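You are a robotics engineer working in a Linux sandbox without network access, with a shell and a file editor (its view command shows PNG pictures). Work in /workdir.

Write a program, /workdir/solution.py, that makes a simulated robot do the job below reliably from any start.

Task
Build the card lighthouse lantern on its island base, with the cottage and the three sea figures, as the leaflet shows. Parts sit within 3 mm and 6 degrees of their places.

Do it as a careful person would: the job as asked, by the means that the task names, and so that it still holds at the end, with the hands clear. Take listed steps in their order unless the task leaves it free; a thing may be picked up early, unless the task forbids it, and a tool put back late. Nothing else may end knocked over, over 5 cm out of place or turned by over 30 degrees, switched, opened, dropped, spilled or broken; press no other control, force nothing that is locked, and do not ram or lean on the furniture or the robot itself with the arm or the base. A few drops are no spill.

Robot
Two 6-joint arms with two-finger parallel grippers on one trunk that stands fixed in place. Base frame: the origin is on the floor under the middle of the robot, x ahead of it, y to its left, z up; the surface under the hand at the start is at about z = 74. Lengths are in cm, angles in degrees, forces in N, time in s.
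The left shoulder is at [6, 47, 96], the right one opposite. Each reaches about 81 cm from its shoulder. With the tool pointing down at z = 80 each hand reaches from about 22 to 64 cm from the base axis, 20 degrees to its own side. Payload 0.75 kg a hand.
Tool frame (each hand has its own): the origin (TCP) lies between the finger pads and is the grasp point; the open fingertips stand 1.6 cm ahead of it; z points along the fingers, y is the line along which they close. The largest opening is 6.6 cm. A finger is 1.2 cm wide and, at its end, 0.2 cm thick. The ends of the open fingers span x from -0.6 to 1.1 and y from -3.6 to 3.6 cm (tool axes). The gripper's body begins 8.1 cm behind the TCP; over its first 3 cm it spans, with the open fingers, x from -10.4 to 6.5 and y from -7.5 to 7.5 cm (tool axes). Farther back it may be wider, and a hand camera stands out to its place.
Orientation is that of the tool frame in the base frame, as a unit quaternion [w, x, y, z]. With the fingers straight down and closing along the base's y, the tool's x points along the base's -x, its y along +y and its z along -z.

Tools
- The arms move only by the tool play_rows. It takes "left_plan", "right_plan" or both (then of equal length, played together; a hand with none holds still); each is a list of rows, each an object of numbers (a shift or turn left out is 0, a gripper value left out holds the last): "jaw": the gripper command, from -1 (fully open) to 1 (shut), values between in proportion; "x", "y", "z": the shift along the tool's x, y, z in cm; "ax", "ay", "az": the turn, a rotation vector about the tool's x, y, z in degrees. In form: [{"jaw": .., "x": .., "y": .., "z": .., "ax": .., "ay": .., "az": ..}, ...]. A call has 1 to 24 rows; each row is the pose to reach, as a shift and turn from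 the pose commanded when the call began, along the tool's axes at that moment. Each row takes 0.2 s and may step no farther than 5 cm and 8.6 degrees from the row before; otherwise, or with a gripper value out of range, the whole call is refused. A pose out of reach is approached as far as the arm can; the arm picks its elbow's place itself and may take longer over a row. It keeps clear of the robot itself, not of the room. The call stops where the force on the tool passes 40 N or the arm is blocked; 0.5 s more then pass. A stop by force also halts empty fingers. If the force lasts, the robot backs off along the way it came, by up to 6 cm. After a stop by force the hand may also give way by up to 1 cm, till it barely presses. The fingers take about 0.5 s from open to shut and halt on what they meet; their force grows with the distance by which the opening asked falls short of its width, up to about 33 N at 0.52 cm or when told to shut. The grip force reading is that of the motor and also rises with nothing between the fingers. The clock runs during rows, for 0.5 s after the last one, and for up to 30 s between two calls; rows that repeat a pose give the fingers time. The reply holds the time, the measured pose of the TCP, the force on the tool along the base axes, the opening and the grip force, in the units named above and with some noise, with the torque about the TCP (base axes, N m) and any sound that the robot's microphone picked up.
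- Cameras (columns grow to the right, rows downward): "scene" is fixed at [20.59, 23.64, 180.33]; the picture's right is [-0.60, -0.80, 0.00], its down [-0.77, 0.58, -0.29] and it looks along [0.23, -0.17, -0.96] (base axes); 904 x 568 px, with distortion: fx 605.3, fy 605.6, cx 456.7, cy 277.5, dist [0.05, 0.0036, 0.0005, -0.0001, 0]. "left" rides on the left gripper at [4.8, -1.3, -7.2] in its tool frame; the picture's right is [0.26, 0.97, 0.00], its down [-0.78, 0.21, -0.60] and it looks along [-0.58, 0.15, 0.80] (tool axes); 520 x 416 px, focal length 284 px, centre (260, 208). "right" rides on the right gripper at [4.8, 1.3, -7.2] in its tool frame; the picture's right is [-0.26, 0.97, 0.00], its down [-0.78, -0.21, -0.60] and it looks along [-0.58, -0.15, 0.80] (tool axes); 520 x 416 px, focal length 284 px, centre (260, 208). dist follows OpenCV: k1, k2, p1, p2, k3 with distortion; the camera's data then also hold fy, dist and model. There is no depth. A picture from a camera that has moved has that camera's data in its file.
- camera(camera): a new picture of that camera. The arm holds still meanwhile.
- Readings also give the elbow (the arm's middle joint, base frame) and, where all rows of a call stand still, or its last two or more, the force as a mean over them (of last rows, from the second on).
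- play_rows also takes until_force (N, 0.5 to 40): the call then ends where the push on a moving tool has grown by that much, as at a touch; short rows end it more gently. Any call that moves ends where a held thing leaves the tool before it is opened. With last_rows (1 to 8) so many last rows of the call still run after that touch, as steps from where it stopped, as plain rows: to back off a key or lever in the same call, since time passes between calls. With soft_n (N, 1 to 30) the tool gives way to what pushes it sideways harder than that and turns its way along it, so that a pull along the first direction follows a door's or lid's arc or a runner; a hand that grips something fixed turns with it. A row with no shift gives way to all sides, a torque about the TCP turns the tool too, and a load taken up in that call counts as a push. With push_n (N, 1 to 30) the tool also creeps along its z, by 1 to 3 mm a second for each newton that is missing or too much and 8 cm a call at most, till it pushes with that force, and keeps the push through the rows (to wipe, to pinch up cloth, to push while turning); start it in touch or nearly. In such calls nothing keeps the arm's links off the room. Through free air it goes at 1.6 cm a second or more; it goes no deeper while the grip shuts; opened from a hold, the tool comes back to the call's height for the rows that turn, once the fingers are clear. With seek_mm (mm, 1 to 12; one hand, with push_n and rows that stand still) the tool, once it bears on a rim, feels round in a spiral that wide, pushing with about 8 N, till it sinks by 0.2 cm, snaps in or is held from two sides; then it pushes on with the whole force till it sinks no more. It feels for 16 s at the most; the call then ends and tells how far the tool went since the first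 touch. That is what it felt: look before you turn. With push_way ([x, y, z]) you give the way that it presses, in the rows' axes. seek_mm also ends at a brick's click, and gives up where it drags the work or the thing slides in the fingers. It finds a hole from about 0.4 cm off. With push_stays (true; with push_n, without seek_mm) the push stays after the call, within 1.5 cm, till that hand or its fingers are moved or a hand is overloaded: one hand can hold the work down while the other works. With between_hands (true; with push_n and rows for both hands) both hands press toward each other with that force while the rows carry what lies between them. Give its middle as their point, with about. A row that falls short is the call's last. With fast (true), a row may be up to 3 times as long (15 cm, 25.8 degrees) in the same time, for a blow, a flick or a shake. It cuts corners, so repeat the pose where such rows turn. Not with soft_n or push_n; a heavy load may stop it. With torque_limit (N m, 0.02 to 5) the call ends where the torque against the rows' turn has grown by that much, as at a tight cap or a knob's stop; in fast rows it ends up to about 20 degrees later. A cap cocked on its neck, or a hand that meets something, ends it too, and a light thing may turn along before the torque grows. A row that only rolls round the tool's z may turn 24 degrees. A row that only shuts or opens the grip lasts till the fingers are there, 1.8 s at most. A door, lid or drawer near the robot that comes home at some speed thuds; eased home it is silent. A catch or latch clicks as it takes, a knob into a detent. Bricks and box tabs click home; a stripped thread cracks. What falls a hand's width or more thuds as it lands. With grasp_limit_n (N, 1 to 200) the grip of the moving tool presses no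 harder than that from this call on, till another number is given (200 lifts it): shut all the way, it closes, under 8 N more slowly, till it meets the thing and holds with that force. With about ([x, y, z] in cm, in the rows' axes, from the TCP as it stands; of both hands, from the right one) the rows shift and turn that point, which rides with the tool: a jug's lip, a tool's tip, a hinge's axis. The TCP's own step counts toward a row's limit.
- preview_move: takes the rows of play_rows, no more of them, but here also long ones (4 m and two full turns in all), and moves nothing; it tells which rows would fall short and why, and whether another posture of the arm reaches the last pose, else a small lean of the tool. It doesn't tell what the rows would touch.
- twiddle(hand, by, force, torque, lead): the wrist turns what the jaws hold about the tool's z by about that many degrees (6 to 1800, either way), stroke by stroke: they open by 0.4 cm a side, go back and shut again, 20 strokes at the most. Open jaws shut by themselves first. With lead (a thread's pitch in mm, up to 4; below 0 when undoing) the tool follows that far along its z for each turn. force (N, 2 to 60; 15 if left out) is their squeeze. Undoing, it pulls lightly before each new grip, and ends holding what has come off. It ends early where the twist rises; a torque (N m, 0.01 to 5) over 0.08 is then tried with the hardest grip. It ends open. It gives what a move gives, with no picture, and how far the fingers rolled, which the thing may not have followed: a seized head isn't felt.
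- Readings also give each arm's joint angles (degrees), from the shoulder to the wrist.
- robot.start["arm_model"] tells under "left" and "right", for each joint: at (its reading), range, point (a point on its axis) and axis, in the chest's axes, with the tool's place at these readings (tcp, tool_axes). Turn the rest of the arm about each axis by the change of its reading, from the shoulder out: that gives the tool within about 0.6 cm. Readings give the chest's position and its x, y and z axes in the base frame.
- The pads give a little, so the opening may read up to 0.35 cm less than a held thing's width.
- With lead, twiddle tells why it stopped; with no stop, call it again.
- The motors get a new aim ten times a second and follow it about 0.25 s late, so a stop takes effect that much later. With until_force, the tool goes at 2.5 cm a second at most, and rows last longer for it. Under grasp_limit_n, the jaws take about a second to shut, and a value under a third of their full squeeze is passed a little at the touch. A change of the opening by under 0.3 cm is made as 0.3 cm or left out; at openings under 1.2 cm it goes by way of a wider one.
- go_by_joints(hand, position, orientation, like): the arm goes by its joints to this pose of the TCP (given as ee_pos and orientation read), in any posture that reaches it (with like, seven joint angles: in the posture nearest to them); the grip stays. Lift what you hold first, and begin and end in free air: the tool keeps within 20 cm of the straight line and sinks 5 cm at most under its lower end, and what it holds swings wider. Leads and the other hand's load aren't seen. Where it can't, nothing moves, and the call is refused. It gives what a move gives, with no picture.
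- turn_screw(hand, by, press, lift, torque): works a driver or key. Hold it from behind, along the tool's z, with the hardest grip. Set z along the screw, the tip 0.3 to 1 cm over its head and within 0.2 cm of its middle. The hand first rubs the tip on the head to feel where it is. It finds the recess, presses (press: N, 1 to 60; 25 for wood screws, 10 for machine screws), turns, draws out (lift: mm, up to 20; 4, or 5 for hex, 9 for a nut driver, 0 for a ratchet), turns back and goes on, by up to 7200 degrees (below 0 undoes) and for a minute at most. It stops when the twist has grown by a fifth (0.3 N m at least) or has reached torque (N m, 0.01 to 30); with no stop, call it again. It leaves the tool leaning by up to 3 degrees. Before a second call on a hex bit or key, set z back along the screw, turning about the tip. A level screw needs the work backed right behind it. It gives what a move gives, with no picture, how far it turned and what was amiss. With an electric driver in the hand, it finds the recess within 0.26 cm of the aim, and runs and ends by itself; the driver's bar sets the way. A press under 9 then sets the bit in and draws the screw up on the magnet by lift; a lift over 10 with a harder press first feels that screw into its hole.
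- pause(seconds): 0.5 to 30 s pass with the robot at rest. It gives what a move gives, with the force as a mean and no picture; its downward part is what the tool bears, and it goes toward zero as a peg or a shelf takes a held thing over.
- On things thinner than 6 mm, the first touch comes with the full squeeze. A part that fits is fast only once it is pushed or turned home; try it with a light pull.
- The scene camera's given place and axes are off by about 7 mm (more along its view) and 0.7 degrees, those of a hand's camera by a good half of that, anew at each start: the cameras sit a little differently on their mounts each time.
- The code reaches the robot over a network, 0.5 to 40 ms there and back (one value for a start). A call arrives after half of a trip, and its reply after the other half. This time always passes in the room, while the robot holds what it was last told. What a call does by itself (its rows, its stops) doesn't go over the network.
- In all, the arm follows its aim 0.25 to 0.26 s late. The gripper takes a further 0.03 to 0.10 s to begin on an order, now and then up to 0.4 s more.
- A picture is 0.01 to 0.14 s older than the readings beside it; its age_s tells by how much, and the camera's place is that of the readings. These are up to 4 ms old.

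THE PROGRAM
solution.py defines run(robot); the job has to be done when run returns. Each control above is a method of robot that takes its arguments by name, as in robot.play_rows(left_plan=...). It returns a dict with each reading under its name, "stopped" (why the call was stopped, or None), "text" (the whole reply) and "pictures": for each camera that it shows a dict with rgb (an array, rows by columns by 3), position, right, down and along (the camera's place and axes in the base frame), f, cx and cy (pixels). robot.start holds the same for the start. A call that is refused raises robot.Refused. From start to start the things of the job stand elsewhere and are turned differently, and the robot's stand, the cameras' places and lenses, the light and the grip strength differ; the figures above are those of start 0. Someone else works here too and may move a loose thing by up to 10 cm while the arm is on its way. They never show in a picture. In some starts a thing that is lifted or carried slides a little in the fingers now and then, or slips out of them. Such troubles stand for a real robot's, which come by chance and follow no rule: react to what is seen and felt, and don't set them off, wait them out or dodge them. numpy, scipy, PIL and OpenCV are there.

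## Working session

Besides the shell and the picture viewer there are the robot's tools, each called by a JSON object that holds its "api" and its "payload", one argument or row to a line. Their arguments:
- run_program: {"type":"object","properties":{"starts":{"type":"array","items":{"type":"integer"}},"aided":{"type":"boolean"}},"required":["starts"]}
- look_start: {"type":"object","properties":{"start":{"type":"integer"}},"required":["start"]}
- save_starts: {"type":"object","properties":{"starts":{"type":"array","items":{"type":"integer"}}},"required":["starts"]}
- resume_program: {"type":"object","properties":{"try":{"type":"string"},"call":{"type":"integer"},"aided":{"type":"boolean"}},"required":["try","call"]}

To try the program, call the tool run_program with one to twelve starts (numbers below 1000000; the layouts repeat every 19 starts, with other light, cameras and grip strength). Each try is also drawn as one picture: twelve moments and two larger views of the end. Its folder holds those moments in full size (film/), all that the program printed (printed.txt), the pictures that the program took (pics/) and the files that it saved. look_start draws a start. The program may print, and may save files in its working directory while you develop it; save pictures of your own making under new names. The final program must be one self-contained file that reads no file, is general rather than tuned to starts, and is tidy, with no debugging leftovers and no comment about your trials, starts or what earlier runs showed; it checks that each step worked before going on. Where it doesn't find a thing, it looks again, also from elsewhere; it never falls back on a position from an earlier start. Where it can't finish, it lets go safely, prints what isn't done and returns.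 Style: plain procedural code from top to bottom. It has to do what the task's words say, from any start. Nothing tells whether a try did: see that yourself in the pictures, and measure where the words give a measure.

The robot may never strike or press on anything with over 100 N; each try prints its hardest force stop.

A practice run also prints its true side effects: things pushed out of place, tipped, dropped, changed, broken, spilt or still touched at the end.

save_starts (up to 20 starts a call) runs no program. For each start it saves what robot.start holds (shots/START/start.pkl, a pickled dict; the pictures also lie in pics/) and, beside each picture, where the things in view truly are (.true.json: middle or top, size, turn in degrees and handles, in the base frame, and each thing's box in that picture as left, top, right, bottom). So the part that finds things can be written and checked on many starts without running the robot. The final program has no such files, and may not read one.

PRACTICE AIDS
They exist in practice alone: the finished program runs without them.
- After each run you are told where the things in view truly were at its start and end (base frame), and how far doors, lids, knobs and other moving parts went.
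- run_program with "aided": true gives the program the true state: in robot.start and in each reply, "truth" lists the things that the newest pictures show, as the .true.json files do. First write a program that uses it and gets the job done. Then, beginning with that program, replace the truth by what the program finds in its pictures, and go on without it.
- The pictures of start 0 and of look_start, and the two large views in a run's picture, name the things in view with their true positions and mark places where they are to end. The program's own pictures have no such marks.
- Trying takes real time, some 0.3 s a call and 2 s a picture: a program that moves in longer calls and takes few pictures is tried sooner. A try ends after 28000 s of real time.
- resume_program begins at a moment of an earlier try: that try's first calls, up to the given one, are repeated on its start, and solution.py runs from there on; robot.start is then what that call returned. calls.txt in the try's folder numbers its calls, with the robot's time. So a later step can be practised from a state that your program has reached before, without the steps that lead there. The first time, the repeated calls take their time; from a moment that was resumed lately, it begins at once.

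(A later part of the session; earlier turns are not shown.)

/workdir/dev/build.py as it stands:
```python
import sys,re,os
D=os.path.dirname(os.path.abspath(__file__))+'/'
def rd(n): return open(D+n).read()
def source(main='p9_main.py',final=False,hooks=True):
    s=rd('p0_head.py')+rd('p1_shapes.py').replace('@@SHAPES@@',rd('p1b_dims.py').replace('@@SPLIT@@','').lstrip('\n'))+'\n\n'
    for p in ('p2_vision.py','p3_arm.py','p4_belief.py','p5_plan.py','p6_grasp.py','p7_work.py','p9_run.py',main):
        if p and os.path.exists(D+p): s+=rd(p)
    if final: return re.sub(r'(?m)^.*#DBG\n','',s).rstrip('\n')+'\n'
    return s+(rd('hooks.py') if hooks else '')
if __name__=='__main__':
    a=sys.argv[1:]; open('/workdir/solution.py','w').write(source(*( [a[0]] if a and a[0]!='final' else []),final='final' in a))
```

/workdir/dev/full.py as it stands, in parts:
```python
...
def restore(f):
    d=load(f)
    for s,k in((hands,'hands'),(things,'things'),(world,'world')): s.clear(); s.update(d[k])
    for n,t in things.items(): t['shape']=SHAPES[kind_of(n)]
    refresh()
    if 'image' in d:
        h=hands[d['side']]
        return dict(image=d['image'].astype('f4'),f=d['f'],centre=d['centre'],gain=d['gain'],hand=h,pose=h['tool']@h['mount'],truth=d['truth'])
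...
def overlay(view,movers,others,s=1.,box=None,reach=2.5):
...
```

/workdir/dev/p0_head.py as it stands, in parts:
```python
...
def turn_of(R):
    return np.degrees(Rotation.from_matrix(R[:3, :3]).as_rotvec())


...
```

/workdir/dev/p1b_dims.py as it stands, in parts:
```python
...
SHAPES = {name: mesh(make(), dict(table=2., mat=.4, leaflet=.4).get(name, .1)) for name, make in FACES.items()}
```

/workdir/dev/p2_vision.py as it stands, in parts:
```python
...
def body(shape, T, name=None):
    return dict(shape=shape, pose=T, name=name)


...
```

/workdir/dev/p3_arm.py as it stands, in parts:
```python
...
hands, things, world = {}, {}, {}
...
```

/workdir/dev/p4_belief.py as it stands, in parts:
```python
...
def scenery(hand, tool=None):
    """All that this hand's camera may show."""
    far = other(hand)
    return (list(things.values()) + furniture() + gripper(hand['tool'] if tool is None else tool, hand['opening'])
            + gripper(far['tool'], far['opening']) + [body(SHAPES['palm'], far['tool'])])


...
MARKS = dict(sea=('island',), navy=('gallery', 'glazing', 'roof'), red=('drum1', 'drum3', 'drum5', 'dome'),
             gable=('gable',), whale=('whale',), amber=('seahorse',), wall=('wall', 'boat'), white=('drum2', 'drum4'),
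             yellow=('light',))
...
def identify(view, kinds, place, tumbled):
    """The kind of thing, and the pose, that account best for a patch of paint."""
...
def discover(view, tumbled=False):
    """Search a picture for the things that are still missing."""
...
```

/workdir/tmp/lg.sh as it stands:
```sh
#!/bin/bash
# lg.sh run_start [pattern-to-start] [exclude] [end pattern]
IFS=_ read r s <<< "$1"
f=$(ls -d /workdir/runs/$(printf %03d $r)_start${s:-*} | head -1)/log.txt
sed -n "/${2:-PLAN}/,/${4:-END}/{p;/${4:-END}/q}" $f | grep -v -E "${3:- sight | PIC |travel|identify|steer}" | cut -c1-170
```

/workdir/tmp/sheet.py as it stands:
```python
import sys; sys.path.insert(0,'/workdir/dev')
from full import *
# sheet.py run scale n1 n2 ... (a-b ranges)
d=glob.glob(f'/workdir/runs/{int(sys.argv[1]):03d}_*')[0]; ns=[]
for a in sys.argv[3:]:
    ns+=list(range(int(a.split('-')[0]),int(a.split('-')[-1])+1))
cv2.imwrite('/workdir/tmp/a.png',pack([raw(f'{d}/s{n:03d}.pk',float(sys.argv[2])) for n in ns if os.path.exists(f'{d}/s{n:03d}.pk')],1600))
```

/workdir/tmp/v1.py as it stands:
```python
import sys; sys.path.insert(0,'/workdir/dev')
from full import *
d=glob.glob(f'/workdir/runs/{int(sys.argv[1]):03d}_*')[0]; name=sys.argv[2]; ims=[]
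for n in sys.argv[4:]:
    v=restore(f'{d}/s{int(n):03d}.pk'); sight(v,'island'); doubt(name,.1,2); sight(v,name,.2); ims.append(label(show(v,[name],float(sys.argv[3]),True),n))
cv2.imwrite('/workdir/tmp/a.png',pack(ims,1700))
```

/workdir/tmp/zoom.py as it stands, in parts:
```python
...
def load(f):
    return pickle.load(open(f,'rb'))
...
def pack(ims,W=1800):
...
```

```bash
cd /workdir; bash tmp/lg.sh 19_14 "mount" " sight |mount" "PLAN gable"; sed -i 's|d=glob.glob(f./workdir/runs/{int(sys.argv\[1\]):03d}_\*.)\[0\]|d=folder(sys.argv[1])|' tmp/sheet.py tmp/cmp.py tmp/crop.py tmp/v1.py; cat >> dev/full.py <<'E'
def folder(a):
    r,_,s=a.partition('_'); return sorted(glob.glob(f'/workdir/runs/{int(r):03d}_start{s or "*"}'))[0]
E
grep -n folder tmp/*.py | cut -c1-100; export OMP_NUM_THREADS=1; python tmp/sheet.py 19_14 1 1-4 73-74
```

```text
2|2|2 travel right [27.71 -14.41 121.59 -0.53 62.83 2.91] 1
3|3|2 travel left [-42.04 23.60 81.19 -0.27 70.22 3.04] 1
5|5|4 PIC 1 left [0.93 0.96 1.05]
5|5|8   identify [48.75 5.00 76.70] ('island',) False 0.78 island
5|5|13   identify [34.75 -7.50 76.70] ('gallery', 'glazing', 'roof') False 0.82 roof
5|5|18   identify [52.50 23.75 76.70] ('gallery', 'glazing', 'roof') False 0.85 glazing
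5|5|21   identify [34.50 -3.50 76.70] ('gallery', 'glazing', 'roof') False 0.12 roof
5|5|22   identify [43.00 19.50 76.70] ('drum1', 'drum3', 'drum5', 'dome') False 0.82 drum5
5|5|23   identify [68.50 28.50 76.70] ('drum1', 'drum3', 'drum5', 'dome') False 0.78 drum5
5|5|24   identify [57.50 14.25 76.70] ('drum1', 'drum3', 'drum5', 'dome') False 0.87 drum1
5|5|25   identify [59.50 -20.75 76.70] ('gable',) False 0.86 gable
5|5|25   identify [52.25 15.50 76.70] ('seahorse',) False 0.06 seahorse
5|5|25   identify [39.50 8.25 76.70] ('wall', 'boat') False 0.02 boat
5|5|26   identify [42.25 5.25 76.70] ('wall', 'boat') False 0.13 wall
5|5|26   identify [38.00 4.50 76.70] ('wall', 'boat') False 0.02 boat
5|5|27   identify [39.50 8.25 76.70] ('drum2', 'drum4') False 0.95 drum4
5|5|28   identify [38.00 4.50 76.70] ('drum2', 'drum4') False 0.95 drum4
5|5|28   identify [52.50 15.50 76.70] ('light',) False 0.84 light
5|5|28 travel left [-50.05 -2.22 117.33 0.36 58.77 11.01] 1
7|24|38 PIC 2 left [1.01 1.00 1.06]
7|24|40   identify [39.50 34.50 76.70] ('drum1', 'drum3', 'drum5', 'dome') False 0.89 drum3
7|24|40   identify [66.75 28.25 76.70] ('drum1', 'drum3', 'drum5', 'dome') False 0.66 dome
7|24|40 travel left [-32.06 20.01 86.56 4.75 76.00 -136.74] 1
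9|31|45 PIC 3 left [0.97 0.98 1.03]
9|31|47   identify [32.25 36.25 76.70] ('gallery', 'glazing', 'roof') False 0.92 gallery
9|31|49   identify [61.25 42.00 76.70] ('gallery', 'glazing', 'roof') False 0.23 roof
9|31|50   identify [38.00 34.25 76.70] ('drum2', 'drum4') False 0.09 drum2
9|31|50   identify [54.75 37.00 76.70] ('drum2', 'drum4') False 0.85 drum2
9|31|51   identify [61.75 42.00 76.70] ('drum2', 'drum4') False 0.13 drum4
9|31|51 travel left [-15.95 18.06 89.62 1.21 66.13 0.24] 1
11|40|57 PIC 4 left [0.89 0.89 0.93]
11|40|57 travel left [-27.71 -14.41 121.59 0.53 62.83 -2.91] 1
12|42|58 travel right [42.67 22.52 80.73 0.21 71.75 -2.39] 1
14|44|60 PIC 5 right [0.99 1.00 1.07]
14|44|61   identify [60.50 -31.00 76.70] ('gable',) False 0.85 gable
14|44|61   identify [44.50 -21.75 76.70] ('gable',) False 0.19 gable
14|44|62   identify [44.50 -20.50 76.70] ('whale',) False 0.85 whale
14|44|63   identify [53.25 -19.25 76.70] ('wall', 'boat') False 0.86 wall
14|44|64   identify [53.00 -29.75 76.70] ('wall', 'boat') False 0.84 wall
14|44|64 travel right [50.55 -2.76 115.47 0.80 60.53 -11.42] 1
16|50|69 PIC 6 right [1.13 1.14 1.22]
16|50|69   identify [46.00 -31.50 76.70] ('seahorse',) False 0.89 seahorse
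16|50|70   identify [37.25 -21.75 76.70] ('wall', 'boat') False 0.93 boat
16|50|71 FOUND island [51.95 -2.44 75.98] [0.00 -0.00 -0.67] 0.78 None
16|50|71 FOUND roof [35.27 -10.44 77.52] [4.83 -0.35 147.79] 0.82 ([35.9, -10.5, 77.4], -120.0, 0)
16|50|71 FOUND glazing [52.58 24.24 76.90] [0.25 -0.18 1.75] 0.85 ([52.8, 24.7, 76.9], 101.0, 0)
16|50|71 FOUND drum5 [42.29 19.21 78.42] [5.99 -13.98 -0.09] 0.82 ([71.8, 30.3, 75.6], 115.0, 0)
16|50|71 FOUND drum1 [59.75 15.67 76.58] [1.14 -0.19 0.47] 0.87 ([60.1, 16.2, 76.5], 164.0, 0)
16|50|71 FOUND gable a [59.53 -21.27 78.57] [-0.15 -1.33 -0.15] 0.86 ([60.5, -21.0, 78.5], -90.0, 90)
16|50|71 FOUND drum4 [40.04 6.40 76.64] [0.11 -0.02 0.06] 0.95 ([40.5, 6.6, 76.5], 151.0, 0)
16|50|71 FOUND light [52.59 15.46 76.57] [0.76 -2.12 0.14] 0.84 ([53.0, 15.9, 76.4], -40.0, 0)
16|50|71 FOUND drum3 [41.44 36.75 75.60] [1.10 -0.48 0.67] 0.89 ([41.5, 37.1, 75.6], 4.0, 0)
16|50|71 FOUND dome [70.54 29.52 76.18] [4.44 -4.53 -0.06] 0.66 ([43.2, 19.7, 76.8], -100.0, 0)
16|50|71 FOUND gallery [31.33 37.25 74.63] [0.15 -0.09 0.10] 0.92 ([31.6, 37.3, 75.0], -112.0, 0)
16|50|71 FOUND drum2 [54.46 39.25 75.58] [-0.65 -0.15 -0.65] 0.85 ([54.5, 39.8, 75.6], 10.0, 0)
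16|50|71 FOUND gable b [59.61 -31.01 78.39] [0.11 -0.62 -0.26] 0.85 ([60.5, -30.5, 78.5], -90.0, 90)
16|50|71 FOUND whale [44.23 -21.54 77.23] [0.12 -0.00 -0.66] 0.85 ([45.0, -21.1, 77.2], -90.0, 90)
16|50|71 FOUND wall a [52.23 -20.85 76.91] [0.20 0.21 -0.47] 0.86 ([53.0, -20.4, 76.9], -90.0, 90)
16|50|71 FOUND wall b [52.05 -30.78 77.01] [-0.26 0.04 -0.92] 0.84 ([53.0, -30.4, 76.9], -90.0, 90)
16|50|71 FOUND seahorse [43.93 -30.81 78.18] [0.09 -0.72 -0.50] 0.89 ([45.0, -30.5, 78.1], -90.0, 90)
16|50|71 FOUND boat [36.02 -22.40 78.36] [-0.94 -0.44 -1.01] 0.93 None
16|50|71 PLAN gable a 0.48 right 30.00 [54.30 -4.90 75.46]
tmp/cmp.py:4:d=folder(sys.argv[1]); name=sys.argv[2]; half=float(sys.argv[3]); W=int(sys.argv[4]); i
tmp/crop.py:4:d=folder(sys.argv[1]); ns=[]; name=sys.argv[2]; half=float(sys.argv[3]); W=int(sys.arg
tmp/sheet.py:4:d=folder(sys.argv[1]); ns=[]
tmp/v1.py:3:d=folder(sys.argv[1]); name=sys.argv[2]; ims=[]
```

View /workdir/tmp/a.png

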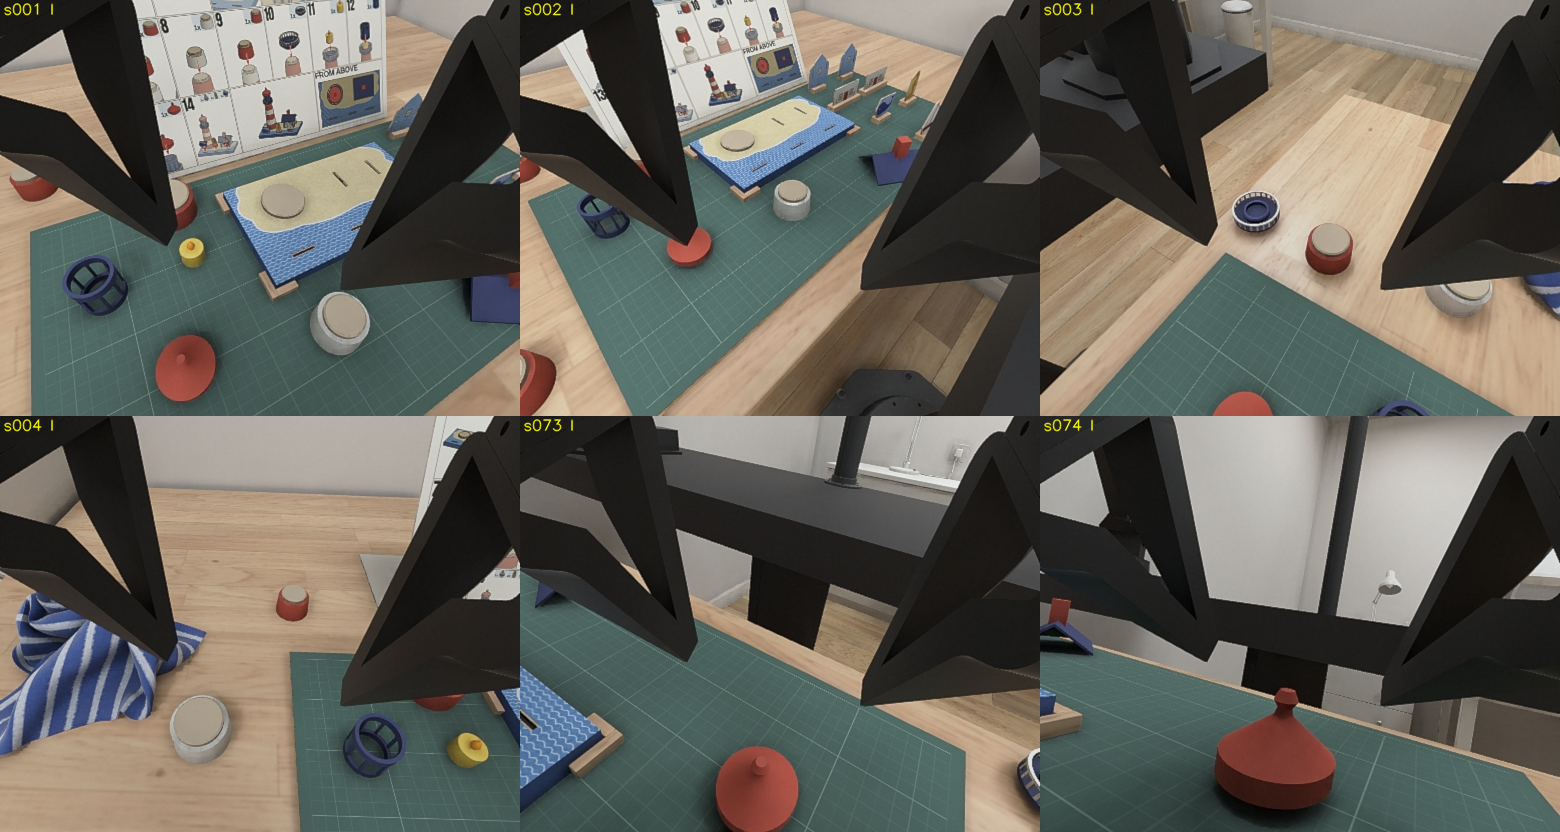

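```bash
cd /workdir; export OMP_NUM_THREADS=1; cat > tmp/i1.py <<'E'
import sys; sys.path.insert(0,'/workdir/dev')
from full import *
d=folder('19_14')
v=restore(d+'/s002.pk'); TT={n:t['pose'].copy() for n,t in things.items()}
v=restore(d+'/s001.pk'); discover.__globals__['MARKS']
m=dict(MARKS); MARKS.clear(); MARKS['sea']=m['sea']; discover(v)
ims=[]
for pl in ([43,19.5,76.7],):
  for k in ('drum5','drum3','dome'):
    s,kk,T=identify(v,(k,),np.array(pl),False); print(k,s,T[:3,3],turn_of(T))
    ims.append(overlay(v,[body(SHAPES[k],T)],scenery(v['hand']),5,True))
cv2.imwrite('tmp/a.png',pack(ims,1600))
E
python tmp/i1.py; python - <<'E'
import glob,json,collections
c=collections.defaultdict(set)
for f in glob.glob('/workdir/shots/*/pics/*.true.json'):
    j=json.load(open(f)); j=j if isinstance(j,list) else j.get('things',j)
    for t in j: c[t['name']].add(int(f.split('/')[3]))
print({k:len(v) for k,v in c.items()})
E
```

```text
  identify [48.75 5.00 76.70] ('island',) False 0.78 island
  sight left island 0.96 425 [-0.01 0.02 0.38 0.19 -1.84 0.13] sd [1.83 1.72 2.01 1.80 1.89 2.74]
  identify [43.00 19.50 76.70] ('drum5',) False 0.81 drum5
drum5 0.8067392609031706 [42.86 19.44 76.82] [  5.93 -13.56  -0.13]
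  identify [43.00 19.50 76.70] ('drum3',) False 0.09 drum3
drum3 0.09454907989819508 [42.39 19.2  74.87] [-7.4   7.25  0.33]
  identify [43.00 19.50 76.70] ('dome',) False 0.80 dome
dome 0.8016484829580326 [43.15 19.4  75.03] [-0.98 -3.77  0.02]
{'widest tower drum': 19, 'wide tower drum': 19, 'medium tower drum': 19, 'narrow tower drum': 19, 'narrowest tower drum': 19, 'tower gallery': 19, 'battery tea light': 19, 'lantern glazing': 19, 'lantern dome': 19, 'cottage gable': 19, 'cottage wall': 19, 'cottage roof': 19, 'whale figure': 19, 'seahorse figure': 19}
```

View /workdir/tmp/a.png

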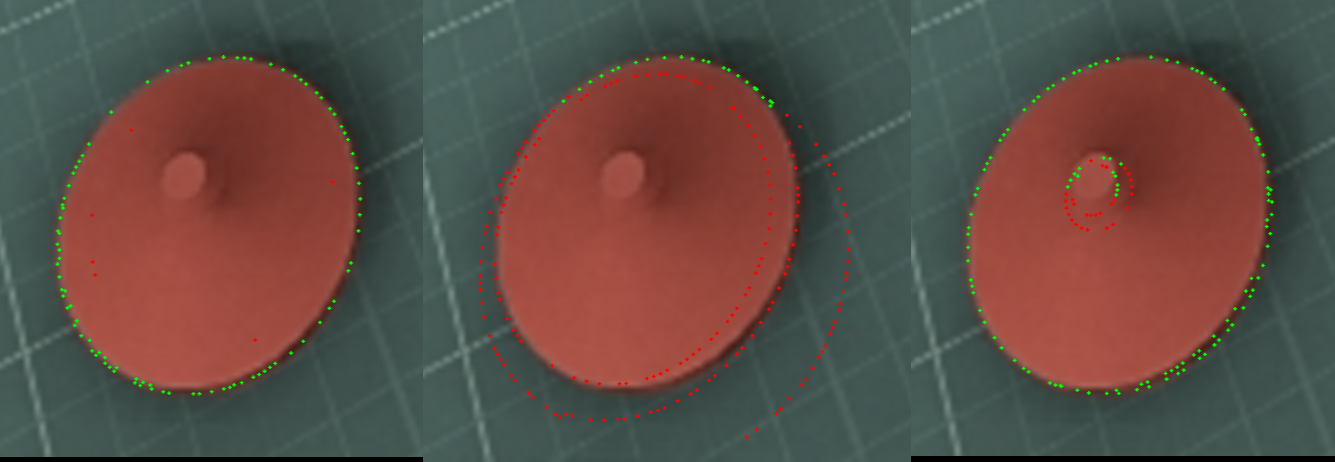

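```bash
cd /workdir; python - <<'E'
import cv2,glob,numpy as np
ims=[]
for s in range(19):
    f=glob.glob(f'shots/{s}/pics/*scene.png')[0]; im=cv2.imread(f)
    M=cv2.getRotationMatrix2D((470,270),-37,.62); M[:,2]+=(200-470,150-270)
    im=cv2.warpAffine(im,M,(400,300),flags=cv2.INTER_AREA); cv2.putText(im,str(s),(3,16),0,.6,(0,255,255),2); ims.append(im)
ims.append(0*im)
cv2.imwrite('tmp/a.png',np.vstack([np.hstack(ims[i:i+4]) for i in range(0,20,4)]))
E
```

```text
(no output)
```

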